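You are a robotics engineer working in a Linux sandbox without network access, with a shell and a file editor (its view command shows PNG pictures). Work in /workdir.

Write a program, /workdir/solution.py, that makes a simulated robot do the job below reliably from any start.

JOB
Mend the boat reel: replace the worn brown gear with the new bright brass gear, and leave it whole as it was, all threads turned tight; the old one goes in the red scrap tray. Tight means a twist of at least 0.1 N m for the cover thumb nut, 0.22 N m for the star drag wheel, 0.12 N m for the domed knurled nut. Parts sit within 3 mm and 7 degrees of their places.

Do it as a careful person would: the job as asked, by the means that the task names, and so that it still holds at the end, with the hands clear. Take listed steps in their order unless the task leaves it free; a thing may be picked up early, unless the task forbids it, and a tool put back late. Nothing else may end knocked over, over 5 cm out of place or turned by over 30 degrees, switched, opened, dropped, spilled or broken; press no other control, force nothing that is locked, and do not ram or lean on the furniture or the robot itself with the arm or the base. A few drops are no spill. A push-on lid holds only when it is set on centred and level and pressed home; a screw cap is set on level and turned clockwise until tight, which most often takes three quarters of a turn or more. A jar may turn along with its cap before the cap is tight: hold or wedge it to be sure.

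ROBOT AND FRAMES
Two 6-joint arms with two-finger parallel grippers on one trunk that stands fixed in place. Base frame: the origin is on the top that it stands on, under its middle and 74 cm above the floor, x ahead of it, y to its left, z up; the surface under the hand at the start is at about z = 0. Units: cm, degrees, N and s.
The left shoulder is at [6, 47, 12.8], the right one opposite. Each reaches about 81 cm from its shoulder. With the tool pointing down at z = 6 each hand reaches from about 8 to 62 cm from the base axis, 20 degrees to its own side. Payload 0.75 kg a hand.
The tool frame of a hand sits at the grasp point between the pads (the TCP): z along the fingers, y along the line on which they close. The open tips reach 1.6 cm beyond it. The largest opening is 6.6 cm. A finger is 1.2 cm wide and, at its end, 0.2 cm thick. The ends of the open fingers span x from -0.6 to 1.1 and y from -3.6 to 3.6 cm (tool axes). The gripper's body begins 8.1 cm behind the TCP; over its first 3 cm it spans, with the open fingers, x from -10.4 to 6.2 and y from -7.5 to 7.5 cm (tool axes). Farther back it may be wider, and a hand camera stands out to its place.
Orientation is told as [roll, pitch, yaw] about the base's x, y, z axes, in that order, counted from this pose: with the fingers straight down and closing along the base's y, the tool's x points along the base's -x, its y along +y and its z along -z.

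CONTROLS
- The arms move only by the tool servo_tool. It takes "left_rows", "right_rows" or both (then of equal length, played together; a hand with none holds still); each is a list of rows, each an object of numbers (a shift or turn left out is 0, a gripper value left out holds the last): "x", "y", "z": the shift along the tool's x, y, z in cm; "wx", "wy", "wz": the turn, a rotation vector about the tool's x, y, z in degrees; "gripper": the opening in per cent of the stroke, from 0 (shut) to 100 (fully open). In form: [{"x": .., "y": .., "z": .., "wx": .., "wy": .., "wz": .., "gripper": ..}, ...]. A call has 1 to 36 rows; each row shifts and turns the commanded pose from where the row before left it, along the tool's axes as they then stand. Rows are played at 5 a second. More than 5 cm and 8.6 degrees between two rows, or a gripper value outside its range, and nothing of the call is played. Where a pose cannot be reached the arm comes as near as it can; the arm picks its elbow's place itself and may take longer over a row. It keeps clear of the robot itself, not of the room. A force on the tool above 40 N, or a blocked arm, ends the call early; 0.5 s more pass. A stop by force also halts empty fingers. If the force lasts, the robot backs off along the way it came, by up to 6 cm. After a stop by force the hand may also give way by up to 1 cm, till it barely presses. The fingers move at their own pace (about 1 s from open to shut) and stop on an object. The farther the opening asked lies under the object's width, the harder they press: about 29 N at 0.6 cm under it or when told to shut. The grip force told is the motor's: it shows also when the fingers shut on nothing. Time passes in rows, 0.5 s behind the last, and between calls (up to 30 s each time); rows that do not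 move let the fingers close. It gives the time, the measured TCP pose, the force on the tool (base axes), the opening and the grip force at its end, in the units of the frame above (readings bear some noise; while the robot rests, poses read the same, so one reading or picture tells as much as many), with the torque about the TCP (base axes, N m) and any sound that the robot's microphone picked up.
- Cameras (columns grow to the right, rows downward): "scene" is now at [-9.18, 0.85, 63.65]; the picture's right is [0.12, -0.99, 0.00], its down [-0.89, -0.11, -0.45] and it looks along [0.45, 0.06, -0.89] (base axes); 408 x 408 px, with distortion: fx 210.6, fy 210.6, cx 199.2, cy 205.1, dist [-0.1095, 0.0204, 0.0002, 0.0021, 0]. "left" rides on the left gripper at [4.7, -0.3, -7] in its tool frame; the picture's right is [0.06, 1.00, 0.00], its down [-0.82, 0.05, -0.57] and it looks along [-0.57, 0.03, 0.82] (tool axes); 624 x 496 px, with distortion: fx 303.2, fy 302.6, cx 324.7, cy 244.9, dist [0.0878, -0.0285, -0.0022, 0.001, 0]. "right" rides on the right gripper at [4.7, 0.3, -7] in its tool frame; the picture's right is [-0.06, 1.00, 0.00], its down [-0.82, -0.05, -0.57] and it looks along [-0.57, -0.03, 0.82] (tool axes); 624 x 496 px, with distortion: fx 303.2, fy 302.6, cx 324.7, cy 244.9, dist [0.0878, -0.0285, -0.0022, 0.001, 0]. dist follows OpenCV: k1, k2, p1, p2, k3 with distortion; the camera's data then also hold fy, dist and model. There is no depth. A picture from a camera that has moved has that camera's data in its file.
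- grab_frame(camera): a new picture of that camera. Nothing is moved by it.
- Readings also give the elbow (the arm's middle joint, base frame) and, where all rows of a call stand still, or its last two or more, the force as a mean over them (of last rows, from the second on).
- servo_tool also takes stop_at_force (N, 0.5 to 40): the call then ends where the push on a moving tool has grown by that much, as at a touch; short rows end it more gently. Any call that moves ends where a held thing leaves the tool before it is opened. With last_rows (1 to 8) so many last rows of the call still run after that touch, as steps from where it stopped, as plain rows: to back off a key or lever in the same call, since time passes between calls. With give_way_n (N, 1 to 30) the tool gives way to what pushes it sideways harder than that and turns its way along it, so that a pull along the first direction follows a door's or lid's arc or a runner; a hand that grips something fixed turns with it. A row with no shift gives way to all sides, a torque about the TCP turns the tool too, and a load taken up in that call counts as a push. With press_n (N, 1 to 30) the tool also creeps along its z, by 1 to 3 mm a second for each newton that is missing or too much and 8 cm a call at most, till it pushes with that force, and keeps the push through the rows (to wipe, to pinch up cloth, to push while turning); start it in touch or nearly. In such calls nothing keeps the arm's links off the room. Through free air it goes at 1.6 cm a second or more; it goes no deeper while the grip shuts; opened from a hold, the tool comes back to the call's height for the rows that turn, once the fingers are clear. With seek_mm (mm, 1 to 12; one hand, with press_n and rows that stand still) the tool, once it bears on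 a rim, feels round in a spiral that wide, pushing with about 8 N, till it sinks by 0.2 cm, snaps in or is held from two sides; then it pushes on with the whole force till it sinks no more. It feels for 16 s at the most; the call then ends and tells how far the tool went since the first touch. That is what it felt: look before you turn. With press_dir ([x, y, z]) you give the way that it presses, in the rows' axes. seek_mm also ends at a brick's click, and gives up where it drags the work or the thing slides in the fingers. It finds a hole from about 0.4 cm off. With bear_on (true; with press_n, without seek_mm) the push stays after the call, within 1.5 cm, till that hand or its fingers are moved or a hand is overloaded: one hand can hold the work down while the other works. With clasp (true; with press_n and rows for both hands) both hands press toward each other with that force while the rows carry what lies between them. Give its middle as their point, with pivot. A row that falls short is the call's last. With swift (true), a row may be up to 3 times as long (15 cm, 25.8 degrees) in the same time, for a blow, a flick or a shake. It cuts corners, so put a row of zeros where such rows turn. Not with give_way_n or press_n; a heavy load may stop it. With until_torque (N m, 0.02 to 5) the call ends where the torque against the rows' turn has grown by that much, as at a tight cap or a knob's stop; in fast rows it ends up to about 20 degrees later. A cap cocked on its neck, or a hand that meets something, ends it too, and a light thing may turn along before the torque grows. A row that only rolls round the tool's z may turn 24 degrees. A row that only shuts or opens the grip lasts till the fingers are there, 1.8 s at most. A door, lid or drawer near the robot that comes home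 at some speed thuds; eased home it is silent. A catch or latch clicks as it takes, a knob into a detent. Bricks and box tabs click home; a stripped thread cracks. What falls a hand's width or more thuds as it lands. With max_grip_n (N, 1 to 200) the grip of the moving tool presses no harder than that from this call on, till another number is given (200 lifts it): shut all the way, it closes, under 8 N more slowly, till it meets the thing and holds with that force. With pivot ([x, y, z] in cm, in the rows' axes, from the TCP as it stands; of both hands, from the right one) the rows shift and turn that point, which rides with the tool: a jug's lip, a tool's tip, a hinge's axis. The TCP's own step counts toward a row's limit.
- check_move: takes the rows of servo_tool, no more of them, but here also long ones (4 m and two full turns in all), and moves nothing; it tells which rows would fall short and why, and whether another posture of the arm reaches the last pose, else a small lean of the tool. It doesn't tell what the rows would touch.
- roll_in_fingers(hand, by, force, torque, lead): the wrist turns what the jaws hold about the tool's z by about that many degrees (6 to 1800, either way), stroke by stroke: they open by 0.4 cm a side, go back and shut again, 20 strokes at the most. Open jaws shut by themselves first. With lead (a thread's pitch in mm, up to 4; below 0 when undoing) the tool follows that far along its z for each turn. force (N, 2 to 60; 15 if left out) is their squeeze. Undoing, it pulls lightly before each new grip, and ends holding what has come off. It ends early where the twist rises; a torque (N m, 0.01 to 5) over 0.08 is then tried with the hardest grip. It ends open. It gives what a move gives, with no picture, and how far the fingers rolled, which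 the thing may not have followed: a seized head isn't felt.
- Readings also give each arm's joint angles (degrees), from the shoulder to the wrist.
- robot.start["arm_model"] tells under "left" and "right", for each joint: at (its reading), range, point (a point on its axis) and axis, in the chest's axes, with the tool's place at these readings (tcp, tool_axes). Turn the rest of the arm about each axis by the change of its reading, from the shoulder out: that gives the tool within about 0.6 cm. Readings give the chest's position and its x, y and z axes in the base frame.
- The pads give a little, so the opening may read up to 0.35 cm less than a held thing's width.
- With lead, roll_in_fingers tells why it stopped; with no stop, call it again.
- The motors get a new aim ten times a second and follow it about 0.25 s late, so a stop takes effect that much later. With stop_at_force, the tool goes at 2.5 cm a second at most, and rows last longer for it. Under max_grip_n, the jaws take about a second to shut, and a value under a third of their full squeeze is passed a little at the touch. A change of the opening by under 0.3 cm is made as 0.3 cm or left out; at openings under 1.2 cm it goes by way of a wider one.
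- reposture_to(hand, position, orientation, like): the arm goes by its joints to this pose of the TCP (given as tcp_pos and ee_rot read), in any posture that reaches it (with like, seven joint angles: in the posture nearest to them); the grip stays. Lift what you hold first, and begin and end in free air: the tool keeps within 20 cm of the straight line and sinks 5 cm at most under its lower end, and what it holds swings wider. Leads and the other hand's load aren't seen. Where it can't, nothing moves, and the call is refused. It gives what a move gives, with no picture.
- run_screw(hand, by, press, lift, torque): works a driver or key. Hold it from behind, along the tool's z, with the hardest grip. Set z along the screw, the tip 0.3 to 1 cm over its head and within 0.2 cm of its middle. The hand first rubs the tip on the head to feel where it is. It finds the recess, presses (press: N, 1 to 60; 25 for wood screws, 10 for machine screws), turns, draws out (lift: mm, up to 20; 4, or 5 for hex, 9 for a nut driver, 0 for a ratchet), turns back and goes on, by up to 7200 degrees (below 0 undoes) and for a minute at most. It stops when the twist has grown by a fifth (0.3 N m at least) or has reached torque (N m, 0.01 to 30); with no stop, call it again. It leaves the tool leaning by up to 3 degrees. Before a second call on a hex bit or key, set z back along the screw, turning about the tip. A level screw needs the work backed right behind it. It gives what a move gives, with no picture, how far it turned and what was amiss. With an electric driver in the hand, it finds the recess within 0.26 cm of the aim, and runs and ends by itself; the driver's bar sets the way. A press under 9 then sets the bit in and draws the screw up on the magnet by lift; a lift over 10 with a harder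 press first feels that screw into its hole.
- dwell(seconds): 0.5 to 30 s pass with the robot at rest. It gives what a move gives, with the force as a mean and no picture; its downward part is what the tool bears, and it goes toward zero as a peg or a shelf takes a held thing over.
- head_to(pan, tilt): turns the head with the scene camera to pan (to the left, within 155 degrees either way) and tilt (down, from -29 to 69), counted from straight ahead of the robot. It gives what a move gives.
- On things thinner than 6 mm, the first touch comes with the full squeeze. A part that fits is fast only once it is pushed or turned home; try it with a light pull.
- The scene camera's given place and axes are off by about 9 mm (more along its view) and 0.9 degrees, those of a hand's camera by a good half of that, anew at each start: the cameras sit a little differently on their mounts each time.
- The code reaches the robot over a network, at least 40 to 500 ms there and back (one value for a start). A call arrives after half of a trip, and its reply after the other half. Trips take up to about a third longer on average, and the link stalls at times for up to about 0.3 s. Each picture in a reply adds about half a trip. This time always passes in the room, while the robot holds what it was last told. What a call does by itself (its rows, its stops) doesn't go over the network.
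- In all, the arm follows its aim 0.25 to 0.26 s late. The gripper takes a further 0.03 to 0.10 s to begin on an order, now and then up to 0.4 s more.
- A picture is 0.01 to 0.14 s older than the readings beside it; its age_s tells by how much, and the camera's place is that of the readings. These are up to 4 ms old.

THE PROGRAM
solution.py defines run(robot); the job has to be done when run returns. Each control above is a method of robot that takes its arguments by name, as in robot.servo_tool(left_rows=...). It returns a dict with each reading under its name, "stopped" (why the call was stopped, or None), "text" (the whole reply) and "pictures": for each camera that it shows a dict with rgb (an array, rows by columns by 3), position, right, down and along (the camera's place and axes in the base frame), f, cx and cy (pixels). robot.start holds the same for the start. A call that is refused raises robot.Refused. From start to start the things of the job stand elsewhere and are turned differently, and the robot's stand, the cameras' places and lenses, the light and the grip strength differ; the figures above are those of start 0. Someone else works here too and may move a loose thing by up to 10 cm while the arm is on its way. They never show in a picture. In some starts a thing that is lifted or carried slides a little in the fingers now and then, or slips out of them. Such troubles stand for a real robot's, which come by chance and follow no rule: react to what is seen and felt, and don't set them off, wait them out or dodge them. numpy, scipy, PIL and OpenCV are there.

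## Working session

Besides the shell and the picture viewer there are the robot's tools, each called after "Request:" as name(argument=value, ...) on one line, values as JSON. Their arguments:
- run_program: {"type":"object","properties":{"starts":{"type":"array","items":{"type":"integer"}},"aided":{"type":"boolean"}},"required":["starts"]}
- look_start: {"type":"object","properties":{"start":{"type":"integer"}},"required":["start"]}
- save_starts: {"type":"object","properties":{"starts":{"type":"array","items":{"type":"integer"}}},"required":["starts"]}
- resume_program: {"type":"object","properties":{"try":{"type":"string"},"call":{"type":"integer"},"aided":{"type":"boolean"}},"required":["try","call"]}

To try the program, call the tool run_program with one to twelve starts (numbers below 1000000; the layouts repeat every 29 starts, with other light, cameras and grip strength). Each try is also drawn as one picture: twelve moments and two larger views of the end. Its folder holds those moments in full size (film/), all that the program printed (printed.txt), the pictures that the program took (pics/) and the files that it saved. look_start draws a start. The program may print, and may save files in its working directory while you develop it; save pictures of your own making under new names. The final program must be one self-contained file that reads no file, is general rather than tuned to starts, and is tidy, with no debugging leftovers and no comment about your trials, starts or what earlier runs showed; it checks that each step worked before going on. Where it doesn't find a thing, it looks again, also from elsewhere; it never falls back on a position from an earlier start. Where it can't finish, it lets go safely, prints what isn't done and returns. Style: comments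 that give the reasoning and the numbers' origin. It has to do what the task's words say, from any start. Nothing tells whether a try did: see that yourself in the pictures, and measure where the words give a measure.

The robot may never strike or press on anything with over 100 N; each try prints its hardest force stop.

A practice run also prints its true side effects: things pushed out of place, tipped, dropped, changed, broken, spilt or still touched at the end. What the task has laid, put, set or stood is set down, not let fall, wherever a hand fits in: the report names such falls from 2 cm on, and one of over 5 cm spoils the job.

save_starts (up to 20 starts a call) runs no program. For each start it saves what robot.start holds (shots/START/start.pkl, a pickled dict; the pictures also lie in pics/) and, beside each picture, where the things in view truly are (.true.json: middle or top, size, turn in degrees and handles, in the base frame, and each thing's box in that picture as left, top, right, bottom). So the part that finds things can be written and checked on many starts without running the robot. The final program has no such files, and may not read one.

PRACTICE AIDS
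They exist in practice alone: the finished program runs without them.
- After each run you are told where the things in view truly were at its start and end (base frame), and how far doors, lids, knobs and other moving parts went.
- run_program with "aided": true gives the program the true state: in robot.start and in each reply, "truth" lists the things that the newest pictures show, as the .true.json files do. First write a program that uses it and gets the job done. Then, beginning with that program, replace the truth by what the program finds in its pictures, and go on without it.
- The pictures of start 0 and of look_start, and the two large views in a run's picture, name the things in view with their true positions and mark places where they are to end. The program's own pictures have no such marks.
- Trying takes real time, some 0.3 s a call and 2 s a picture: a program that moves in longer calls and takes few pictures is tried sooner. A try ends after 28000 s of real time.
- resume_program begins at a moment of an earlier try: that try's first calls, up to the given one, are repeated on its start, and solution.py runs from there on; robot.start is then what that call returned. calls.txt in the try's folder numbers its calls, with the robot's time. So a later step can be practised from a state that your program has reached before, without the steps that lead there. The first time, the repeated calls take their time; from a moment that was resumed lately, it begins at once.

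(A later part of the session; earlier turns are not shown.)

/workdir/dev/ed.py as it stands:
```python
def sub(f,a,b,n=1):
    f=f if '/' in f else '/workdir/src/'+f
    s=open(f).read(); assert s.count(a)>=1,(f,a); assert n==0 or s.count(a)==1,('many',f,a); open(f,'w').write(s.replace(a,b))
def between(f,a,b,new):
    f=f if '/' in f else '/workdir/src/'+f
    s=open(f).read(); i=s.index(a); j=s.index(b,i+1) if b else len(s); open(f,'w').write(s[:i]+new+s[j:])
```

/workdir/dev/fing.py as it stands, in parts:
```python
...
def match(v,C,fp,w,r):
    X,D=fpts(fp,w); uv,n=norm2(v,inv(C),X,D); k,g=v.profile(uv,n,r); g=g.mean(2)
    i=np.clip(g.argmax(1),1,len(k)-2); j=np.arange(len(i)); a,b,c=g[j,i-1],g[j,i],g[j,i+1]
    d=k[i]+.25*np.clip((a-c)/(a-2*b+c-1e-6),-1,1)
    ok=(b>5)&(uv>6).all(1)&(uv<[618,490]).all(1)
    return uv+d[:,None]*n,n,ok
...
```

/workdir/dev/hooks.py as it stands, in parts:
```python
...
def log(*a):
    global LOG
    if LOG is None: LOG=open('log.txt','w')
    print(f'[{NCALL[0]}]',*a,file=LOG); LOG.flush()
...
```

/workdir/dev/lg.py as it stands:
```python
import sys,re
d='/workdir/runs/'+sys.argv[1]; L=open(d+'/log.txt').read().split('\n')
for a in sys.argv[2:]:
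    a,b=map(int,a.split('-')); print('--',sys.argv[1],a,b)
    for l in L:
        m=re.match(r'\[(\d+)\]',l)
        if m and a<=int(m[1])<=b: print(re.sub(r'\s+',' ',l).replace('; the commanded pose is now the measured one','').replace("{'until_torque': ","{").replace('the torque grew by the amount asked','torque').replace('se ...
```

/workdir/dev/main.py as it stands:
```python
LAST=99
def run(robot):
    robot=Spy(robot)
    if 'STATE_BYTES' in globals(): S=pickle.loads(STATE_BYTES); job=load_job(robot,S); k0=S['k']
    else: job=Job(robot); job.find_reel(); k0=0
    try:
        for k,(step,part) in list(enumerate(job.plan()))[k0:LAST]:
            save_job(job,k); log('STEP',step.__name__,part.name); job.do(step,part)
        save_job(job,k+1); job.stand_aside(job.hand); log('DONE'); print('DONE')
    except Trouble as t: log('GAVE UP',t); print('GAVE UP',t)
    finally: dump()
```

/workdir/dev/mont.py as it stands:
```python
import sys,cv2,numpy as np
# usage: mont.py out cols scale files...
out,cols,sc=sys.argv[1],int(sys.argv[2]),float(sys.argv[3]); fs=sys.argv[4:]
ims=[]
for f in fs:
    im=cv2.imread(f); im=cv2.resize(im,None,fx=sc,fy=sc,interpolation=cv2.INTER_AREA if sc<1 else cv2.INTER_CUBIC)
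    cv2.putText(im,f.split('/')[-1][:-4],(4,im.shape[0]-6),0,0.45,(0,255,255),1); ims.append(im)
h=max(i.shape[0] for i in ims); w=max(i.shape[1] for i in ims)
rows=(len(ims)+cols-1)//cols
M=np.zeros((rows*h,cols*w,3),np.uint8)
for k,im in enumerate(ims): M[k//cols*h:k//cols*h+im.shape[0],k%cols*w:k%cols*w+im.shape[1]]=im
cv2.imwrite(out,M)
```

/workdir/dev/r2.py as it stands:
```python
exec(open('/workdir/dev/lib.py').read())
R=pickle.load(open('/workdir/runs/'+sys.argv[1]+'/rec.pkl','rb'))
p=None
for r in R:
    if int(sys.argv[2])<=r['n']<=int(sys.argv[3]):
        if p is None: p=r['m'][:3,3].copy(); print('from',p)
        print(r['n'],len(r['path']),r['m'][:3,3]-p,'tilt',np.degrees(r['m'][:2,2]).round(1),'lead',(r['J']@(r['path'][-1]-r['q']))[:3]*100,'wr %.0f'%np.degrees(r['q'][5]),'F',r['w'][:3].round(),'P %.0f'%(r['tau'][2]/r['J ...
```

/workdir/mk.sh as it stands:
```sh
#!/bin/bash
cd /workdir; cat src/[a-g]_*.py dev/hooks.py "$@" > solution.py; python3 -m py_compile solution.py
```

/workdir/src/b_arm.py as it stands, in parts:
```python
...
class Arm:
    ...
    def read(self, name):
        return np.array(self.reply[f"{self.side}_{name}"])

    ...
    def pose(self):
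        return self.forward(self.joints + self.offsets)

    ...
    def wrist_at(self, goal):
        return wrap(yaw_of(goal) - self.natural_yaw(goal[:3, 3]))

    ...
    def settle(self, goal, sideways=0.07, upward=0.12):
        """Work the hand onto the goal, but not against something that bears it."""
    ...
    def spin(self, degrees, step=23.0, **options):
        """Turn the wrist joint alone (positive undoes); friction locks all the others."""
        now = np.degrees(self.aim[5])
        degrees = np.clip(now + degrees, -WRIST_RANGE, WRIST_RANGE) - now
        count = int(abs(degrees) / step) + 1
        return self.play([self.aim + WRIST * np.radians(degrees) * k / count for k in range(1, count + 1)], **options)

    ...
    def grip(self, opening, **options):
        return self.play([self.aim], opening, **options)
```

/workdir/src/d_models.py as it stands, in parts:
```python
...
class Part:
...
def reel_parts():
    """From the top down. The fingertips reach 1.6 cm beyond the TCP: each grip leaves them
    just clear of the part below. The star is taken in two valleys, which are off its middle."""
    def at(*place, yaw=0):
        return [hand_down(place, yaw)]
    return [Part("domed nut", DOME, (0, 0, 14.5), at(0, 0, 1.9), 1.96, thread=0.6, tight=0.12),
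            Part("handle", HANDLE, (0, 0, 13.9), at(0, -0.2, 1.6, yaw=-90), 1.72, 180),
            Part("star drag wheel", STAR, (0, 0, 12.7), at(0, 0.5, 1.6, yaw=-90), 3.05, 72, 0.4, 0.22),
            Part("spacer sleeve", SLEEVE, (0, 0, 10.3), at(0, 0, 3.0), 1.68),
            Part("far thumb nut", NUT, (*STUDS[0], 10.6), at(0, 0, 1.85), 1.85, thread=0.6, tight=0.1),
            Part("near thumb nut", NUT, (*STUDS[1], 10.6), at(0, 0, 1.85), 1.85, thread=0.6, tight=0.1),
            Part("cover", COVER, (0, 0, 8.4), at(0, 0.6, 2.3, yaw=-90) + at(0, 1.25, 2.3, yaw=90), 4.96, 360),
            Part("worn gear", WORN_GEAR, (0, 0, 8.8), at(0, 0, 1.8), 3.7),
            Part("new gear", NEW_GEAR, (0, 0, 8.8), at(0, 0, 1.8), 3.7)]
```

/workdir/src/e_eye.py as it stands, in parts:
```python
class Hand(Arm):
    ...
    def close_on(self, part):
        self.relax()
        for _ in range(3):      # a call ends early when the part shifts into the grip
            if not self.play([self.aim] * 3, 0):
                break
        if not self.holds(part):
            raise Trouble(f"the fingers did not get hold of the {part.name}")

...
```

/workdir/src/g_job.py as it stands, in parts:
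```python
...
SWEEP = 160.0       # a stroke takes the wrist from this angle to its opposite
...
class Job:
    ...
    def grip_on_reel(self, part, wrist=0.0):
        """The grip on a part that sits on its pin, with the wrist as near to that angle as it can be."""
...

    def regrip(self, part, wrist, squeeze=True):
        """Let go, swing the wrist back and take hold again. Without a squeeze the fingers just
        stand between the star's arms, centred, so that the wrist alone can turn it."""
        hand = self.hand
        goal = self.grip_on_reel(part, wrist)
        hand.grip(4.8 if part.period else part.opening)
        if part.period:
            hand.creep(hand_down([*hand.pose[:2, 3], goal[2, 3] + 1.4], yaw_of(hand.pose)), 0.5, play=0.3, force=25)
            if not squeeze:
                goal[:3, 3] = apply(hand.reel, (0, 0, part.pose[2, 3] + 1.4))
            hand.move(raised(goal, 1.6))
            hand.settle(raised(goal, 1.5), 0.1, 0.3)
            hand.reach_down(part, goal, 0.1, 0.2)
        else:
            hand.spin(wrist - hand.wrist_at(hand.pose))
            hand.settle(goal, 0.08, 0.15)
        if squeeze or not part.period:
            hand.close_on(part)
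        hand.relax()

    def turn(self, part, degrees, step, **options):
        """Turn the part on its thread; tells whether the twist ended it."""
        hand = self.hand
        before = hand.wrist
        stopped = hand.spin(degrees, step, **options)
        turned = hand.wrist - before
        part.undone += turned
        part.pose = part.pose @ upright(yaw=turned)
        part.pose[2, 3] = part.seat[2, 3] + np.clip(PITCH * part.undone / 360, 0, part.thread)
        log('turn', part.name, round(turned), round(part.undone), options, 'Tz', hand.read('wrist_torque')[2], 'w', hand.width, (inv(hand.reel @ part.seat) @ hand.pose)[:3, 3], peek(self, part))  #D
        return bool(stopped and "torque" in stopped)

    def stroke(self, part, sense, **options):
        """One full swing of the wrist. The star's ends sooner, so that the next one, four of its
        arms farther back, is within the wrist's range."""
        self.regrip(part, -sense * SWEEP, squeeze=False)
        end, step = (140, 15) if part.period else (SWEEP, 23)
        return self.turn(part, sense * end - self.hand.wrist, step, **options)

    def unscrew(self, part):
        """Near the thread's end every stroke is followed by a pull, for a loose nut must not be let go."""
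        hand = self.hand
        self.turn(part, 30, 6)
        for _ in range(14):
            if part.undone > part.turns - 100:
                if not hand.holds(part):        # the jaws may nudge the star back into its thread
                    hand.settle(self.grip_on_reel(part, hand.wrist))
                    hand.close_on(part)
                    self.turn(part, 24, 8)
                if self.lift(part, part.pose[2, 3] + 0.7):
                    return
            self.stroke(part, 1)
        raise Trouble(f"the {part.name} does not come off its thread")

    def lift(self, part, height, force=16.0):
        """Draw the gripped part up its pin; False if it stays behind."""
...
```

```bash
cd /workdir && python3 dev/lg.py 032_start12 700-730 1005-1035; python3 dev/r2.py 032_start12 1018 1031; python3 dev/r2.py 032_start12 710 718
```

```text
-- 032_start12 700 730
[701] onbench p0701 cover 0.74 [ 1.23 -19.72 -0.39 0.34 -0.15 9.35] TRUE [1.2, -18.4, 1.5] y-80 t0
[703] onbench p0703 cover 0.79 [ 1.23 -19.67 -0.25 0.59 -0.17 9.21] TRUE [1.2, -18.4, 1.5] y-80 t0
[714] picked cover 4.98 [ 0.09 -0.07 -0.03 0.21 -0.04 -0.02]
[716] >> {} stopped in row 5 (right hand): the held thing left the tool
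[716] TROUBLE the right arm was stopped on its way (stopped in row 5 (right hand): the held thing left the tool)
[720] search cover p0720 [(0.64, array([ 0.98, -21.35, 0.4 ]))] TRUE [0.5, -20.1, 1.5] y-60 t0
[723] onbench p0723 cover 0.75 [ 1.02 -21.22 -0.34 0.29 0.03 29.96] TRUE [0.5, -20.1, 1.5] y-60 t0
[725] onbench p0725 cover 0.83 [ 1. -21.16 -0.26 0.62 0.07 30.01] TRUE [0.5, -20.1, 1.5] y-60 t0
-- 032_start12 1005 1035
[1005] lowered spacer sleeve [ 0.01 0.03 0.01 1.01 -0.19 -25. ] [ 5.4 11.5 10.7] 
[1009] reel p1009 0.85 [ 0.01 0.03 0.05 -0.07 -0.08 -0.02]
[1009] onpin p1009 spacer sleeve 0.54 [-0. -0. -0.06 0.44 -0.32 0.25] TRUE [27.0, -5.3, 11.5] y-116 t0
[1009] CHECKPOINT 13 t 1263.4
[1009] STEP mount star drag wheel
[1012] onbench p1012 star drag wheel 0.62 [ 7.7 -12.93 -0.18 -0.18 -0.06 -155.27] TRUE [7.8, -12.7, 0.5] y115 t0
[1014] onbench p1014 star drag wheel 0.82 [ 7.72 -12.92 -0.16 -0.13 -0.16 -155.21] TRUE [7.8, -12.7, 0.5] y115 t0
[1022] blocked 16 0.66 -0.24
[1027] picked star drag wheel 2.85 [-0.13 0.16 -0.29 -0.48 -0.46 0.03]
[1029] >> {} heard: thud | stopped in row 8 (right hand): the held thing left the tool
[1029] TROUBLE the right arm was stopped on its way (stopped in row 8 (right hand): the held thing left the tool)
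[1033] search star drag wheel p1033 [] TRUE 
from [  7.6  -13.19   2.41]
1018 1 [0. 0. 0.] tilt [0.7 1.8] lead [-0.5   0.11 -0.34] wr -48 F [2. 6. 2.] P 10 w 4.37 
1019 1 [-0.17 -0.31 -0.67] tilt [ 0.3 -0.2] lead [-0.38  0.49 -0.42] wr -48 F [ -1. -11.   1.] P -17 w 4.37 
1020 1 [-0.08  0.07 -0.85] tilt [0.7 1.4] lead [-0.33  0.21 -0.29] wr -48 F [2. 7. 1.] P 11 w 4.37 
1021 1 [-0.07  0.07 -0.92] tilt [0.7 1. ] lead [-0.15  0.21 -0.88] wr -48 F [ -2. -10.  10.] P -8 w 4.37 
1022 1 [-0.07  0.09 -0.93] tilt [0.6 0.8] lead [-0.16  0.07 -0.73] wr -48 F [-2.  3. 16.] P 17 w 4.41 
1023 1 [-0.15 -0.28 -0.89] tilt [ 0.7 -0.3] lead [-0.4   0.46 -0.21] wr -48 F [ 1. -9. -0.] P -15 w 4.37 
1024 1 [-0.08 -0.2  -0.88] tilt [ 0.6 -0.4] lead [-0.22  0.54 -0.32] wr -48 F [ -1. -10.   1.] P -18 w 4.37 
1025 1 [-0.08  0.03 -0.87] tilt [0.7 0.2] lead [-0.19  0.36 -0.38] wr -48 F [-0. -7.  3.] P -10 w 4.37 
1026 1 [-0.03  0.19 -0.88] tilt [0.7 0.6] lead [-0.3   0.12 -0.41] wr -48 F [ 0. -2.  3.] P -0 w 4.37 
1027 3 [-0.05  0.21 -0.88] tilt [0.6 0.7] lead [-0.28  0.1  -0.41] wr -48 F [-1. -1.  6.] P 2 w 2.85 
1028 4 [-0.08 -0.2  -0.05] tilt [ 0.6 -0.4] lead [-0.24  0.79  0.85] wr -48 F [ 0. -2. -8.] P -9 w 2.81 
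1029 25 [-0.09 -0.34 12.88] tilt [ 0.8 -0.3] lead [14.38 14.09  6.24] wr -48 F [1. 3. 3.] P 5 w 0.0  the held thing left the tool;
1030 6 [-0.08 -0.38 17.1 ] tilt [ 0.7 -0.6] lead [-0.    0.03  0.89] wr -48 F [ 0.  1. -7.] P -5 w 0.0 
1031 1 [-0.06 -0.42 17.21] tilt [ 0.7 -0.5] lead [-0.02  0.07  0.78] wr -48 F [ 0.  3. -4.] P -2 w 6.54 
from [  1.16 -18.56   1.83]
710 1 [0. 0. 0.] tilt [0.3 0. ] lead [-0.12 -0.13 -0.09] wr -4 F [ 0. -9.  0.] P -16 w 6.61 
711 1 [0.08 0.1  0.01] tilt [0.4 0.1] lead [-0.14  0.12  0.38] wr -3 F [-0. -4. -3.] P -11 w 6.61 
712 1 [0.13 0.19 0.06] tilt [0.5 0.3] lead [-0.29  0.09  0.36] wr -3 F [ 1. -6. -4.] P -16 w 6.61 
713 1 [0.13 0.2  0.06] tilt [0.5 0.3] lead [-0.22 -0.07  0.29] wr -4 F [-0. -1. -2.] P -4 w 6.61 
714 3 [0.15 0.16 0.07] tilt [0.8 0.2] lead [-0.24 -0.03  0.27] wr -4 F [1. 1. 1.] P 1 w 4.98 
715 4 [0.11 0.11 1.42] tilt [ 0.8 -0. ] lead [-0.29  0.26  0.93] wr -4 F [ 1.  0. -9.] P -8 w 4.98 
716 29 [-0.04  0.09  8.94] tilt [0.4 0.2] lead [13.58 26.11 12.1 ] wr -4 F [0. 3. 2.] P 4 w 0.0  the held thing left the tool;
717 11 [-0.09  0.06 17.68] tilt [ 0.7 -0.2] lead [0.04 0.05 0.86] wr -4 F [-1.  2. -7.] P -4 w 0.0 
718 1 [-0.05  0.1  17.84] tilt [1. 0.] lead [-0.    0.01  0.7 ] wr -4 F [ 0.  2. -5.] P -4 w 6.61 
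```

```bash
cd /workdir && ls runs/032_start3 | grep -v '^p0' | head -30; ls runs/032_start3/film; cat runs/032_start3/printed.txt; sed -n 240,246p runs/032_start3/calls.txt | cut -c1-220; grep -h "picked star\|lift star" runs/03[12]_start*/log.txt | awk '{print $2,$6,$7}' | sort | uniq -c | sort -k2 | head -70; du -sh runs; df -h . | tail -1
```

```text
calls.txt
film
film.png
log.txt
pics
printed.txt
rec.pkl
solution.py
state_0.pkl
state_1.pkl
state_2.pkl
00_0s.png
01_44s.png
02_84s.png
03_138s.png
04_218s.png
05_336s.png
06_446s.png
07_564s.png
08_648s.png
09_732s.png
10_811s.png
11_874s.png
GAVE UP the star drag wheel is nowhere to be seen
240 308.4 s servo_tool
241 309.2 s servo_tool
242 310.0 s servo_tool
243 312.7 s servo_tool
244 314.1 s servo_tool
245 315.6 s servo_tool
246 318.5 s servo_tool
      1 lift False 0.0
      1 lift False 0.51
      4 lift False 2.73
      1 lift False 2.76
      2 lift False 2.77
      1 lift False 2.79
      1 lift False 2.82
      1 lift False 2.84
      1 lift False 3.37
      2 lift True 2.73
      3 lift True 2.79
      3 lift True 2.8
     17 lift True 2.81
      1 lift True 2.82
      3 lift True 2.83
      4 lift True 2.84
      5 lift True 2.85
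      4 lift True 3.04
      1 picked 2.84 [-0.03
      1 picked 2.84 [-0.06
      1 picked 2.84 [-0.12
      1 picked 2.85 [-0.01
      1 picked 2.85 [-0.02
      1 picked 2.85 [-0.03
      1 picked 2.85 [-0.05
      1 picked 2.85 [-0.07
      1 picked 2.85 [-0.13
      1 picked 2.85 [-0.25
      2 picked 2.86 [
      2 picked 2.87 [
      1 picked 2.89 [
      1 picked 2.89 [-0.1
2.3G	runs
/dev/vda        252G  3.8G   78G   5% /
```

```bash
cd /workdir && grep -l "left the tool" runs/*/log.txt | while read f; do grep -H "left the tool" $f | cut -c1-170; done
```

```text
runs/012_start3/log.txt:[42]    >> servo_tool {} stopped in row 6 (left hand): the held thing left the tool; the commanded pose is now the measured one
runs/013_start3/log.txt:[136]    >> servo_tool {} stops so far: 1, the hardest at 44 N | stopped in row 1 (left hand): the held thing left the tool; the commanded pose is
runs/018_start3/log.txt:[127]    >> servo_tool {} stopped in row 1 (left hand): the held thing left the tool; the commanded pose is now the measured one
runs/019_start3/log.txt:[156]    >> servo_tool {'max_grip_n': 10} stopped in row 1 (left hand): the held thing left the tool; the commanded pose is now the measured one
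runs/019_start3/log.txt:[157]    >> servo_tool {} stopped in row 2 (left hand): the held thing left the tool; the commanded pose is now the measured one
runs/019_start3/log.txt:[167]    >> servo_tool {} stopped in row 4 (left hand): the held thing left the tool; the commanded pose is now the measured one
runs/021_start3/log.txt:[242]    >> servo_tool {} stopped in row 5 (left hand): the held thing left the tool; the commanded pose is now the measured one
runs/028_start3/log.txt:[556]    >> servo_tool {} stopped in row 6 (left hand): the held thing left the tool; the commanded pose is now the measured one
runs/030_start0/log.txt:[1302]    >> servo_tool {} stopped in row 3 (left hand): the held thing left the tool; the commanded pose is now the measured one
runs/031_start10/log.txt:[1291]    >> servo_tool {} stopped in row 3 (left hand): the held thing left the tool; the commanded pose is now the measured one
runs/031_start11/log.txt:[363]    >> servo_tool {} stopped in row 1 (right hand): the held thing left the tool; the commanded pose is now the measured one
runs/031_start28/log.txt:[1004]    >> servo_tool {} stopped in row 1 (left hand): the held thing left the tool; the commanded pose is now the measured one
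runs/031_start4/log.txt:[332]    >> servo_tool {} stopped in row 1 (right hand): the held thing left the tool; the commanded pose is now the measured one
runs/031_start5/log.txt:[1126]    >> servo_tool {} stopped in row 3 (left hand): the held thing left the tool; the commanded pose is now the measured one
runs/032_start12/log.txt:[716]    >> servo_tool {} stopped in row 5 (right hand): the held thing left the tool; the commanded pose is now the measured one
runs/032_start12/log.txt:[716] TROUBLE the right arm was stopped on its way (stopped in row 5 (right hand): the held thing left the tool; the commanded pose is now the me
runs/032_start12/log.txt:[1029]    >> servo_tool {} heard: thud | stopped in row 8 (right hand): the held thing left the tool; the commanded pose is now the measured one
runs/032_start12/log.txt:[1029] TROUBLE the right arm was stopped on its way (stopped in row 8 (right hand): the held thing left the tool; the commanded pose is now the m
runs/032_start17/log.txt:[1008]    >> servo_tool {} stopped in row 1 (left hand): the held thing left the tool; the commanded pose is now the measured one
runs/032_start28/log.txt:[509]    >> servo_tool {} stopped in row 1 (left hand): the held thing left the tool; the commanded pose is now the measured one
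runs/032_start3/log.txt:[243]    >> servo_tool {} heard: thud | stopped in row 6 (left hand): the held thing left the tool; the commanded pose is now the measured one
runs/032_start3/log.txt:[243] TROUBLE the left arm was stopped on its way (stopped in row 6 (left hand): the held thing left the tool; the commanded pose is now the measu
runs/032_start9/log.txt:[510]    >> servo_tool {} stopped in row 1 (left hand): the held thing left the tool; the commanded pose is now the measured one
```

View /workdir/runs/032_start3/film.png

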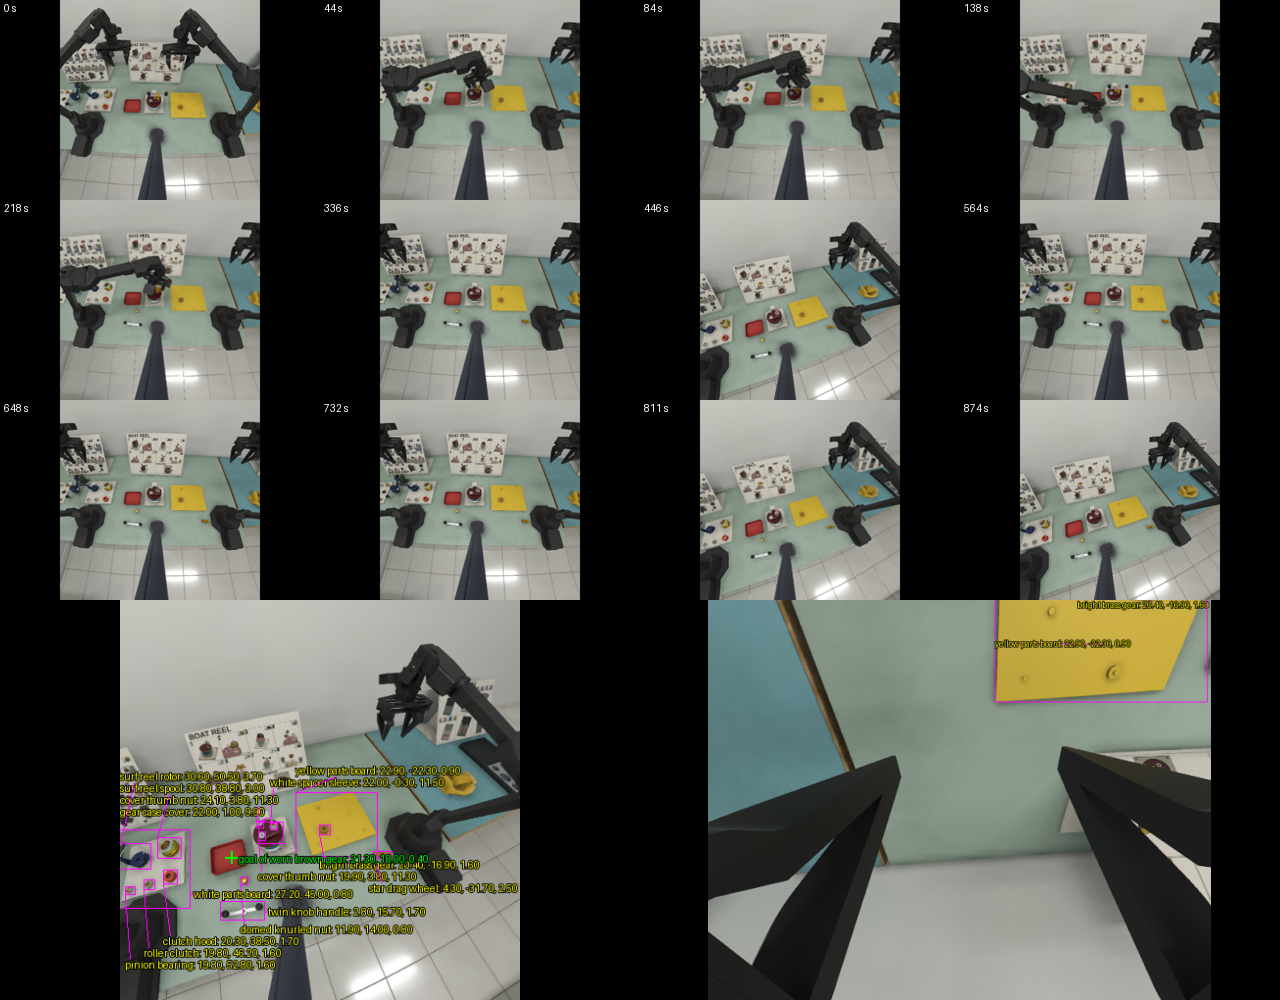

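```bash
cd /workdir && for d in runs/032_start*; do echo $d; grep -h "inhand.*star\|picked star" $d/log.txt | sed 's/ \+/ /g;s/star drag wheel//' | cut -c1-100; done | head -70
```

```text
runs/032_start10
[267] inhand p0267  0.9 [-0.07 0.08 -0.11 0.73 2.62 0.16]
[950] picked  2.85 [-0.25 -0.1 -0.07 0.41 -0.86 0.73]
[953] inhand p0953  0.91 [ 0.09 -0.03 -0.08 0.84 2.73 -0.87]
runs/032_start12
[251] inhand p0251  0.89 [-0.05 -0.05 -0.01 -0.33 0.11 0.16]
[1027] picked  2.85 [-0.13 0.16 -0.29 -0.48 -0.46 0.03]
runs/032_start14
[270] inhand p0270  0.9 [-0.08 0.08 -0.17 0.79 2.91 0.19]
runs/032_start17
[273] inhand p0273  0.9 [ 0.02 -0.09 -0.09 -1.57 -1.61 0.03]
[941] picked  2.86 [ 0.11 -0.04 -0.06 0.18 -0.25 0.29]
[944] inhand p0944  0.92 [ 0.17 -0.26 -0.07 -3.94 -3.26 -0.41]
runs/032_start2
[402] inhand p0402  0.97 [-0.11 0.39 -0.35 2.25 2.01 -0.19]
runs/032_start20
[240] inhand p0240  0.96 [ 0.11 0.01 -0.16 1.34 -2.91 0.18]
[987] picked  2.85 [-0.05 0.08 -0.08 -0.45 -0.46 0.34]
[990] inhand p0990  0.93 [ 0.09 0.02 -0.06 0.8 -3.3 -0.3 ]
runs/032_start25
[226] inhand p0226  0.9 [ 0.12 0.02 -0.2 1.23 -4.16 0.11]
[884] picked  2.87 [ 0.07 0.22 -0.13 1.26 0.39 -0. ]
[887] inhand p0887  0.91 [-0. 0.17 0.04 1.46 0.68 0.23]
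runs/032_start27
[247] inhand p0247  0.91 [ 0.15 -0. -0.16 0.99 -2.7 0.28]
[992] picked  2.84 [-0.06 -0.23 -0.1 -0.27 -0.97 0.08]
[995] inhand p0995  0.95 [ 0.06 0.02 0.01 0.46 -1.89 0.13]
runs/032_start28
[225] inhand p0225  0.97 [-0.07 -0.08 -0.17 -3.4 2.01 0.04]
[936] picked  2.85 [-0.01 0.07 -0.05 0.22 -0.39 -0.18]
[939] inhand p0939  0.9 [-0.06 -0.1 -0.1 -2.94 1.89 0.12]
[941] inhand p0941  0.83 [-0. -0. -0. -0.34 0.23 -0.09]
runs/032_start3
runs/032_start6
[252] inhand p0252  0.92 [-0.09 -0.02 -0.06 -2.39 1.51 0.02]
[937] picked  2.87 [ 0.12 0.03 -0.07 0.25 -0.29 -0.05]
[940] inhand p0940  0.85 [-0.2 -0.24 -0.06 -3.2 2.4 -0.23]
[942] inhand p0942  0.88 [ 0.01 0.01 -0.01 -0.1 -0. 0.06]
runs/032_start9
[244] inhand p0244  0.93 [-0.02 -0.05 -0.12 -3.04 1.62 0.21]
[973] picked  2.84 [-0.12 0.15 -0.15 0.11 -0.22 -0.01]
[976] inhand p0976  0.96 [-0. -0.01 -0.05 -2.26 1.64 -0.05]
```

```bash
cd /workdir && python3 dev/lg.py 032_start10 135-200; python3 dev/r2.py 032_start10 158 193 | cut -c1-120
```

```text
-- 032_start10 135 200
[141] turn star drag wheel 29 29 {} Tz -0.11 w 2.81 [0.26 0.32 1.69] 
[163] turn star drag wheel 277 306 {} Tz -0.09 w 4.71 [-0.69 -0.07 1.41] 
[174] blocked 14 0.57 -1.06
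[175] TROUBLE the fingers do not get down round the star drag wheel
[180] reel p0180 0.66 [ 0.02 -0.01 0.04 -0.11 0.02 0.06]
[180] onpin p0180 star drag wheel 0.92 [-0.01 -0.01 0.05 -0.06 -0.09 24.01] TRUE [21.8, -0.5, 13.2] y-138 t0
[192] >> {} stopped in row 6 (left hand): the force on the tool passed its limit at 40 N (the readings are from after the stop)
[192] turn star drag wheel 27 334 {} Tz 0.09 w 2.89 [0.13 0.45 1.55] 
from [22.24 -0.21 14.11]
158 1 [0. 0. 0.] tilt [ 0.5 -0.4] lead [-0.71 -0.01  0.06] wr -138 F [  6. -10.   7.] P 15 w 4.83 
159 1 [0. 0. 0.] tilt [ 0.5 -0.4] lead [-0.78 -0.02  0.01] wr -138 F [  5. -10.   7.] P 14 w 4.83 
160 1 [ 0.01 -0.   -0.24] tilt [ 0.2 -0.7] lead [-0.86 -0.03  0.21] wr -138 F [ 4. -1. -1.] P 1 w 4.86 
161 1 [ 0.04  0.06 -0.15] tilt [ 0.1 -0.6] lead [-0.87 -0.2   0.53] wr -138 F [ 0. 10. -9.] P -15 w 4.86 
162 1 [ 0.03  0.07 -0.14] tilt [ 0.2 -0.5] lead [-0.77 -0.11  0.41] wr -138 F [ 1.  5. -6.] P -9 w 4.86 
163 19 [-0.8  -0.09 -0.04] tilt [-0.7 -0.5] lead [0.07 0.05 0.32] wr 139 F [-4. 12. -4.] P -13 w 4.71 
164 1 [-0.8  -0.09 -0.04] tilt [-0.7 -0.5] lead [0.07 0.05 0.32] wr 140 F [-2.  3.  0.] P -4 w 4.71 
165 1 [-0.68 -0.04  0.53] tilt [-0.3 -0.2] lead [-0.12 -0.07  0.35] wr 140 F [-4. 16. -6.] P -17 w 4.71 
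166 1 [-0.68 -0.04  1.01] tilt [-0.2 -0. ] lead [-0.13 -0.06  0.37] wr 140 F [-4. 14. -6.] P -14 w 4.71 
167 1 [-0.73  0.05  1.55] tilt [-0.2  0.2] lead [-0.08 -0.14  0.33] wr 140 F [-4. 13. -7.] P -15 w 4.71 
168 1 [-0.69  0.06  1.58] tilt [0.  0.3] lead [-0.12 -0.15  0.42] wr 140 F [-1.  7. -4.] P -9 w 4.71 
169 14 [-0.28 -0.22  1.5 ] tilt [-0.1  0.3] lead [ 0.26  0.08 -0.19] wr -148 F [-6. 18. -6.] P -17 w 4.71 
170 1 [-0.14 -0.2   1.68] tilt [-0.1  0.3] lead [0.22 0.23 0.41] wr -148 F [-3.  6. -3.] P -7 w 4.71 
171 1 [-0.02 -0.02  1.45] tilt [-0.2  0.7] lead [0.09 0.3  0.28] wr -149 F [  4. -12.   4.] P 12 w 4.71 
172 1 [-0.04  0.03  1.12] tilt [-0.2  0.7] lead [-0.15  0.15  0.21] wr -149 F [  5. -16.  11.] P 22 w 4.67 
173 1 [-0.05  0.06  1.1 ] tilt [-0.   0.3] lead [-0.24  0.08 -0.17] wr -149 F [  5. -16.  12.] P 22 w 4.67 
174 1 [-0.06  0.04  1.09] tilt [-0.   0.3] lead [-0.3   0.04 -0.36] wr -149 F [  5. -13.  14.] P 22 w 4.64 
175 1 [0.1  0.27 1.26] tilt [-0.3  0.7] lead [-0.04  0.01  0.47] wr -149 F [-6. 14. -6.] P -15 w 4.71 
176 1 [0.1  0.28 1.29] tilt [-0.3  0.7] lead [-0.04 -0.    0.44] wr -149 F [-5. 12. -7.] P -15 w 4.71 
177 6 [0.19 0.38 5.77] tilt [-0.4  0.8] lead [-0.13 -0.14 -0.24] wr -149 F [-6. 19. -9.] P -19 w 4.71 
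178 1 [0.2  0.38 5.77] tilt [-0.4  0.8] lead [-0.14 -0.14 -0.24] wr -149 F [-0.  4.  0.] P -3 w 6.61 
179 8 [0.19 0.1  3.48] tilt [-0.3  0.5] lead [-0.29  0.22  1.28] wr -77 F [  8. -22.   5.] P 18 w 6.61 
181 1 [0.15 0.15 3.47] tilt [-0.3  0.4] lead [-0.25  0.18  1.29] wr -77 F [  8. -21.   5.] P 18 w 4.41 
182 2 [0.2  0.27 2.08] tilt [-0.1  0.1] lead [0.08 0.28 1.44] wr -72 F [  6. -21.   4.] P 18 w 4.41 
183 1 [0.25 0.4  1.4 ] tilt [0.1 0.4] lead [0.09 0.12 0.98] wr -71 F [  4. -14.   4.] P 12 w 4.41 
184 1 [0.36 0.34 1.33] tilt [0.  0.1] lead [-0.08  0.1   0.66] wr -71 F [  4. -13.   4.] P 12 w 4.41 
185 1 [0.34 0.39 0.9 ] tilt [0.  0.3] lead [-0.24 -0.02  0.89] wr -71 F [  7. -17.   5.] P 16 w 4.41 
186 1 [0.34 0.29 0.77] tilt [ 0.1 -0. ] lead [-0.34  0.01  0.62] wr -71 F [  5. -14.   6.] P 15 w 4.41 
187 1 [0.17 0.23 0.6 ] tilt [-0.3 -0.2] lead [-0.2   0.08  0.59] wr -71 F [  5. -13.   4.] P 13 w 4.41 
188 1 [0.27 0.3  0.31] tilt [-0.  -0.1] lead [-0.14  0.09  0.52] wr -72 F [  5. -13.   5.] P 14 w 4.41 
189 1 [0.29 0.26 0.29] tilt [ 0.  -0.2] lead [-0.15  0.14  0.42] wr -72 F [  5. -12.   5.] P 13 w 4.41 
190 1 [0.29 0.26 0.15] tilt [ 0.  -0.2] lead [-0.13  0.09  0.66] wr -72 F [  4. -11.   2.] P 10 w 4.41 
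191 3 [0.21 0.3  0.11] tilt [-0.2 -0.1] lead [-0.05  0.04  0.7 ] wr -72 F [ 2. -8.  6.] P 13 w 2.89 
192 6 [0.04 0.42 0.14] tilt [-0.3  0.3] lead [ 0.12 -0.08  0.67] wr -44 F [  4. -11.   5.] P 13 w 2.89 the force on the 
193 1 [0.09 0.41 0.14] tilt [-0.2  0.2] lead [-0.05  0.01 -0.  ] wr -45 F [  4. -10.   5.] P 11 w 4.79 
```

```bash
cd /workdir && python3 dev/lg.py 032_start6 955-1075 | grep -v "reel p"; python3 dev/lg.py 032_start27 1010-1100 | grep -v "reel p"
```

```text
-- 032_start6 955 1075
[956] lowered star drag wheel [ 0.04 -0.09 0.37 0.02 -1.38 -144. ] [ 5.1 -12.9 8.9] 
[967] blocked 13 0.11 -0.06
[978] >> {0.08} stopped in row 18 (left hand): torque
[978] turn star drag wheel -263 1177 {0.08} Tz -0.05 w 4.83 [0.66 0.36 1.52] 
[988] blocked 14 0.52 -1.02
[989] TROUBLE the fingers do not get down round the star drag wheel
[994] onpin p0994 star drag wheel 0.81 [ 0.01 -0.01 0.35 0.76 0.64 21.98] TRUE [21.8, -0.4, 13.5] y-140 t0
[1024] blocked 14 0.84 -0.09
[1027] turn star drag wheel -286 891 {0.08} Tz 0.07 w 4.83 [ 0.14 -0.07 1.71] 
[1036] blocked 15 0.31 -1.05
[1037] TROUBLE the fingers do not get down round the star drag wheel
[1042] onpin p1042 star drag wheel 0.89 [ 0.01 -0.01 0.25 0.74 0.52 21.3 ] TRUE [22.1, -0.5, 13.4] y-69 t0
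[1071] blocked 13 0.36 -0.06
[1074] turn star drag wheel -285 606 {0.08} Tz -0.01 w 4.79 [0.24 0.06 1.85] 
-- 032_start27 1010 1100
[1012] lowered star drag wheel [ 0.01 0.09 0.32 0.93 1.09 -143.93] [3.2 9. 3.9] 
[1032] turn star drag wheel -274 1166 {0.08} Tz 0.01 w 4.82 [-0.19 0.16 1.71] 
[1044] blocked 16 0.38 -0.96
[1045] TROUBLE the fingers do not get down round the star drag wheel
[1050] onpin p1050 star drag wheel 0.92 [ 0.01 0.02 0.29 -0.31 0.3 8.19] TRUE [26.8, -5.4, 13.5] y-154 t0
[1081] blocked 17 0.67 -0.07
[1084] turn star drag wheel -282 884 {0.08} Tz 0.06 w 4.84 [-0.14 0.26 1.66] 
```

```bash
cd /workdir && cat > dev/inhand.py <<'E'
import re,glob,sys,numpy as np
n=0
for d in sorted(sum([glob.glob('/workdir/runs/'+a+'_start*') for a in sys.argv[1:]],[])):
    for l in open(d+'/log.txt'):
        m=re.match(r'\[(\d+)\] inhand (\S+) (.*) ([\d.]+) \[(.*)\]',l)
        if m:
            v=np.array(m[5].split(),float); n+=1
            if np.abs(v[:3]).max()>0.3 or np.abs(v[3:]).max()>5 or float(m[4])<0.5: print(d[-11:],m[1],m[3],m[4],v)
print(n)
E
python3 dev/inhand.py 030 031 032; python3 dev/lg.py 032_start9 490-530;  python3 dev/r2.py 032_start9 497 511 | cut -c1-120
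```

```text
/031_start2 616 worn gear 0.44 [ 0.01 -0.   -0.1  -1.87  0.48  0.01]
031_start28 348 far thumb nut 0.7 [ 0.16 -0.1  -0.36 -1.37  1.09 -0.22]
031_start28 599 new gear 0.6 [ 0.04  0.02 -0.08  0.56 -6.07  0.01]
/031_start5 82 domed nut 1.0 [-0.07  0.03 -0.75  0.74  2.17 -0.01]
/031_start5 724 cover 0.61 [ 0.01  0.55 -0.06  3.1  -0.82  0.36]
032_start10 453 near thumb nut 0.74 [ 0.26 -0.14 -0.39 -0.98 -0.47  0.27]
032_start17 379 far thumb nut 0.7 [ 0.25 -0.04 -0.42  0.02 -1.5  -0.01]
/032_start2 402 star drag wheel 0.97 [-0.11  0.39 -0.35  2.25  2.01 -0.19]
/032_start2 439 spacer sleeve 0.33 [-0.06 -0.11 -0.07  0.53 -0.59  0.  ]
/032_start2 520 far thumb nut 0.45 [ 0.04  0.02 -0.01  0.03  0.31  0.  ]
032_start20 465 cover 0.86 [ 0.06  0.7  -0.23  5.76 -0.84 -0.14]
/032_start6 112 handle 0.77 [ 0.05 -0.05 -0.34 -1.08 -0.36  3.08]
/032_start6 467 cover 0.56 [ 0.08  0.51 -0.29  3.51 -0.44  0.24]
/032_start9 355 far thumb nut 0.69 [ 0.37 -0.08 -0.43 -0.08 -1.5  -0.09]
396
-- 032_start9 490 530
[490] laid cover [ 1.97 19.23 0.14 -1.61 0.18 -8.59]
[491] onbench p0491 cover 0.9 [ 1.97 19.25 0.03 -0.15 0.08 -8.59] TRUE [2.9, 20.7, 1.5] y-97 t0
[491] CHECKPOINT 7 t 653.3
[491] STEP scrap worn gear
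[494] tray [25.5 22.5 0.4]
[497] reel p0497 0.84 [ 0.01 -0.03 0. 0.11 0.09 0.13]
[497] onpin p0497 worn gear 0.77 [-0. 0. 0.06 0.09 -0.07 3.02] TRUE [27.0, 4.7, 9.6] y-90 t0
[510] >> {} stopped in row 1 (left hand): the held thing left the tool
[510] lift worn gear False 1.88 [ 1.6 -2.8 0.6]
[510] TROUBLE the worn gear does not come off
[515] reel p0515 0.83 [-0.01 0.04 -0.01 -0. -0.08 0.03]
[515] onpin p0515 worn gear 0.75 [ 0.02 0. 0.01 -0.03 0.74 -1.23] TRUE [27.0, 4.7, 9.6] y-93 t0
from [27.02  4.49 14.71]
498 1 [0. 0. 0.] tilt [5.3 3.2] lead [-0.07  0.07 -0.81] wr -1 F [ 1. -2.  5.] P 6 w 5.18 
499 1 [ 0.33  0.01 -2.02] tilt [4.5 2.9] lead [ 0.18  0.2  -0.87] wr -2 F [ 1. -3.  5.] P 7 w 5.18 
500 1 [ 0.4   0.09 -2.45] tilt [4.4 2.6] lead [ 0.2   0.14 -0.13] wr -2 F [ 3. -8.  4.] P 10 w 5.18 
501 1 [ 0.52  0.04 -2.84] tilt [4.8 2.4] lead [ 0.05  0.13 -0.13] wr -2 F [ 3. -7.  3.] P 9 w 5.18 
502 1 [ 0.44  0.06 -3.17] tilt [4.8 2.2] lead [-0.03  0.04 -0.2 ] wr -2 F [ 3. -5.  3.] P 7 w 5.18 
503 1 [ 0.39 -0.01 -3.76] tilt [5.1 1.9] lead [ 0.01  0.09 -0.01] wr -2 F [ 4. -8.  4.] P 10 w 5.18 
504 1 [ 0.37  0.01 -4.12] tilt [5.2 1.8] lead [0.2  0.17 0.03] wr -2 F [ 3. -8.  2.] P 9 w 5.18 
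505 1 [ 0.37  0.01 -4.13] tilt [5.2 1.8] lead [0.15 0.06 0.15] wr -2 F [-1.  0. -1.] P -1 w 5.18 
506 3 [ 0.35  0.01 -4.13] tilt [5.2 1.8] lead [0.17 0.06 0.15] wr -2 F [ 2. -4.  1.] P 4 w 3.67 
507 1 [ 0.41  0.09 -4.01] tilt [4.5 1.8] lead [ 0.22 -0.04  0.63] wr -2 F [-5.  7. -7.] P -13 w 3.67 
508 1 [ 0.43  0.08 -3.72] tilt [4.8 2.1] lead [ 0.06 -0.1   0.56] wr -2 F [-4.  7. -6.] P -12 w 3.67 
509 1 [ 0.48  0.02 -3.15] tilt [5.  2.3] lead [ 0.01 -0.03  0.49] wr -2 F [-4.  9. -4.] P -11 w 3.46 
510 1 [ 0.47  0.01 -3.13] tilt [4.9 2.3] lead [0.05 0.01 0.96] wr -2 F [ 2. -3.  1.] P 2 w 1.88 the held thing left the 
511 1 [ 0.47  0.03 -3.13] tilt [4.9 2.3] lead [ 0.   -0.02  0.  ] wr -2 F [-4. 10. -4.] P -13 w 5.18 
```

```bash
cd /workdir && python3 dev/r2.py 032_start28 502 510 | cut -c1-120;  python3 dev/lg.py 032_start28 509-545 | cut -c1-120; python3 dev/r2.py 032_start9 522 532 | cut -c1-120; python3 dev/lg.py 031_start11 360-366| cut -c1-120; python3 dev/lg.py 031_start4 329-334| cut -c1-120;  python3 dev/mont.py /tmp/a.png 2 1 runs/032_start9/p0497.png runs/032_start9/p0515.png
```

```text
from [21.89 -0.75 10.47]
502 3 [0. 0. 0.] tilt [ 1.2 -1.1] lead [0.04 0.25 0.47] wr 0 F [-2.  9.  0.] P -6 w 3.69 
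503 1 [0.   0.03 0.18] tilt [ 1.5 -0.8] lead [-0.02  0.13  0.89] wr 1 F [-2.  9. -8.] P -14 w 3.69 
504 1 [-0.    0.03  0.48] tilt [ 1.5 -0.7] lead [0.01 0.15 0.79] wr 1 F [-2. 12. -6.] P -15 w 3.69 
505 1 [-0.02  0.02  0.84] tilt [ 1.1 -0.7] lead [0.14 0.2  0.93] wr 1 F [-4. 10. -7.] P -14 w 3.69 
506 1 [0.01 0.02 1.44] tilt [ 1.4 -0.3] lead [-0.03  0.17  0.83] wr 1 F [-4. 12. -7.] P -16 w 3.69 
507 1 [-0.01  0.01  1.9 ] tilt [ 1.  -0.3] lead [0.01 0.2  0.87] wr 1 F [-3. 10. -8.] P -15 w 3.69 
508 1 [0.   0.07 2.41] tilt [1.2 0.1] lead [-0.03  0.14  0.86] wr 1 F [-3. 12. -7.] P -15 w 3.8 
509 1 [-0.03  0.1   2.51] tilt [1.2 0.3] lead [0.01 0.11 1.26] wr 1 F [  4. -13.   7.] P 15 w 0.99 the held thing left t
510 1 [-0.03  0.07  2.49] tilt [1.2 0.2] lead [0.   0.03 0.02] wr 1 F [ 2. -9.  3.] P 9 w 5.17 
-- 032_start28 509 545
[509] >> {} stopped in row 1 (left hand): the held thing left the tool
[509] lift worn gear False 0.99 [ 3.6 -13.3 6.8]
[509] TROUBLE the worn gear does not come off
[514] reel p0514 0.86 [ 0.01 0. -0.01 0.04 -0.04 0.01]
[514] onpin p0514 worn gear 0.79 [-0. -0.01 0.04 0.64 -0.29 0.23] TRUE [22.0, -0.3, 9.6] y-81 t0
[543] lift worn gear True 3.65 [-3.7 11.9 -9.3]
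[545] inhand p0545 worn gear 0.7 [ 0.02 -0.01 -0.02 -0.56 0.24 0. ]
from [27.5   4.71 10.57]
522 1 [0. 0. 0.] tilt [4.7 2.8] lead [-0.14 -0.18 -0.43] wr -2 F [-6. 14. -2.] P -14 w 5.18 
523 1 [-0.15 -0.12  0.06] tilt [4.5 2.7] lead [-0.07 -0.25  0.22] wr -2 F [-2.  3. -1.] P -5 w 5.18 
524 1 [-0.09 -0.2   0.03] tilt [4.6 2.5] lead [0.04 0.05 0.03] wr -2 F [ 1. -2.  1.] P 4 w 5.18 
525 1 [-0.1  -0.16  0.04] tilt [4.5 2.7] lead [ 0.05 -0.06  0.1 ] wr -2 F [-5. 11. -4.] P -14 w 5.18 
526 3 [-0.1  -0.17  0.06] tilt [4.5 2.7] lead [ 0.05 -0.05  0.08] wr -2 F [ 0.  0. -0.] P -1 w 3.66 
527 1 [-0.11 -0.17  0.5 ] tilt [4.4 2.9] lead [ 0.09 -0.11  0.25] wr -2 F [-6. 11. -5.] P -15 w 3.66 
528 1 [-0.06 -0.16  0.8 ] tilt [4.4 3.2] lead [-0.01 -0.14  0.45] wr -2 F [-3. 10. -5.] P -13 w 3.66 
529 1 [-0.06 -0.16  1.44] tilt [4.3 3.5] lead [-0.01 -0.12  0.31] wr -2 F [-3.  8. -6.] P -12 w 3.66 
530 1 [-0.04 -0.18  1.87] tilt [4.3 3.6] lead [-0.03 -0.09  0.39] wr -2 F [-5.  9. -5.] P -13 w 3.66 
531 1 [-0.03 -0.15  2.54] tilt [4.1 3.9] lead [-0.04 -0.11  0.22] wr -2 F [-4. 11. -6.] P -14 w 3.66 
532 1 [-0.05 -0.17  2.88] tilt [4.1 4. ] lead [-0.02 -0.09  0.38] wr -2 F [-4.  8. -7.] P -13 w 3.66 
-- 031_start11 360 366
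[362] lift star drag wheel True 2.73 [ -2.8 -1.1 -28.7]
[363] >> {} stopped in row 1 (right hand): the held thing left the tool
[363] lift star drag wheel False 0.51 [-1.6 -1. -4.7]
[363] TROUBLE the star drag wheel does not come off
-- 031_start4 329 334
[331] lift star drag wheel True 2.73 [ -6. -8.6 -28.7]
[332] >> {} stopped in row 1 (right hand): the held thing left the tool
[332] lift star drag wheel False 0.0 [ 0.4 1.8 -0.3]
[332] TROUBLE the star drag wheel does not come off
```

View /tmp/a.png

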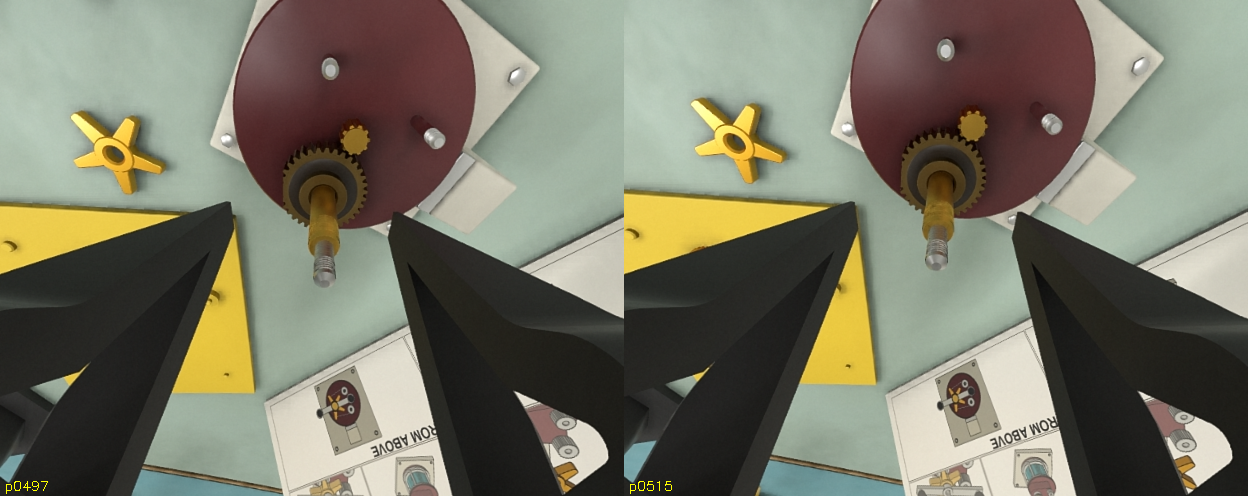

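```bash
cd /workdir && cp -r src /tmp/src_032 && cat > /tmp/e.py <<'E'
exec(open('/workdir/dev/ed.py').read())
sub('d_models.py','at(0, 0.5, 1.6, yaw=-90), 3.05, 72','at(0, 0, 1.6, yaw=90), 5.6, 72')
sub('d_models.py','The star is taken in two valleys, which are off its middle.','The star is taken by the tips of two arms.')
between('g_job.py','    def regrip(self','    def turn(self','''    def regrip(self, part, wrist):
        """Let go, swing the wrist back and take hold again."""
        hand = self.hand
        goal = self.grip_on_reel(part, wrist)
        hand.grip(part.opening)
        hand.spin(hand.wrist_at(goal) - hand.wrist_at(hand.pose))
        hand.settle(goal, 0.08, 0.15)
        hand.close_on(part)

''')
sub('g_job.py','self.regrip(part, -sense * SWEEP, squeeze=False)','self.regrip(part, -sense * SWEEP)')
sub('g_job.py','''        end, step = (140, 15) if part.period else (SWEEP, 23)
        return self.turn(part, sense * end - self.hand.wrist, step, **options)''','''        return self.turn(part, sense * (144 if part.period else SWEEP) - self.hand.wrist, 23, **options)''')
between('g_job.py','            if part.undone > part.turns - 100:','            self.stroke(part, 1)','''            if part.undone > part.turns - 100 and self.lift(part, part.pose[2, 3] + 0.7):
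                return
''')
E
python3 /tmp/e.py; cat dev/ed.py; sed -n '/def unscrew/,/def lift/p' src/g_job.py
sed 's/list(enumerate(job.plan()))\[k0:LAST\]/[x for x in enumerate(job.plan()) if x[0] in (0,1,2,13) and x[0]>=k0]/' dev/main.py > dev/main_short.py; ./mk.sh dev/main_short.py
```

```text
def sub(f,a,b,n=1):
    f=f if '/' in f else '/workdir/src/'+f
    s=open(f).read(); assert s.count(a)>=1,(f,a); assert n==0 or s.count(a)==1,('many',f,a); open(f,'w').write(s.replace(a,b))
def between(f,a,b,new):
    f=f if '/' in f else '/workdir/src/'+f
    s=open(f).read(); i=s.index(a); j=s.index(b,i+1) if b else len(s); open(f,'w').write(s[:i]+new+s[j:])
    def unscrew(self, part):
        """Near the thread's end every stroke is followed by a pull, for a loose nut must not be let go."""
        hand = self.hand
        self.turn(part, 30, 6)
        for _ in range(14):
            if part.undone > part.turns - 100 and self.lift(part, part.pose[2, 3] + 0.7):
                return
            self.stroke(part, 1)
        raise Trouble(f"the {part.name} does not come off its thread")

    def lift(self, part, height, force=16.0):
```

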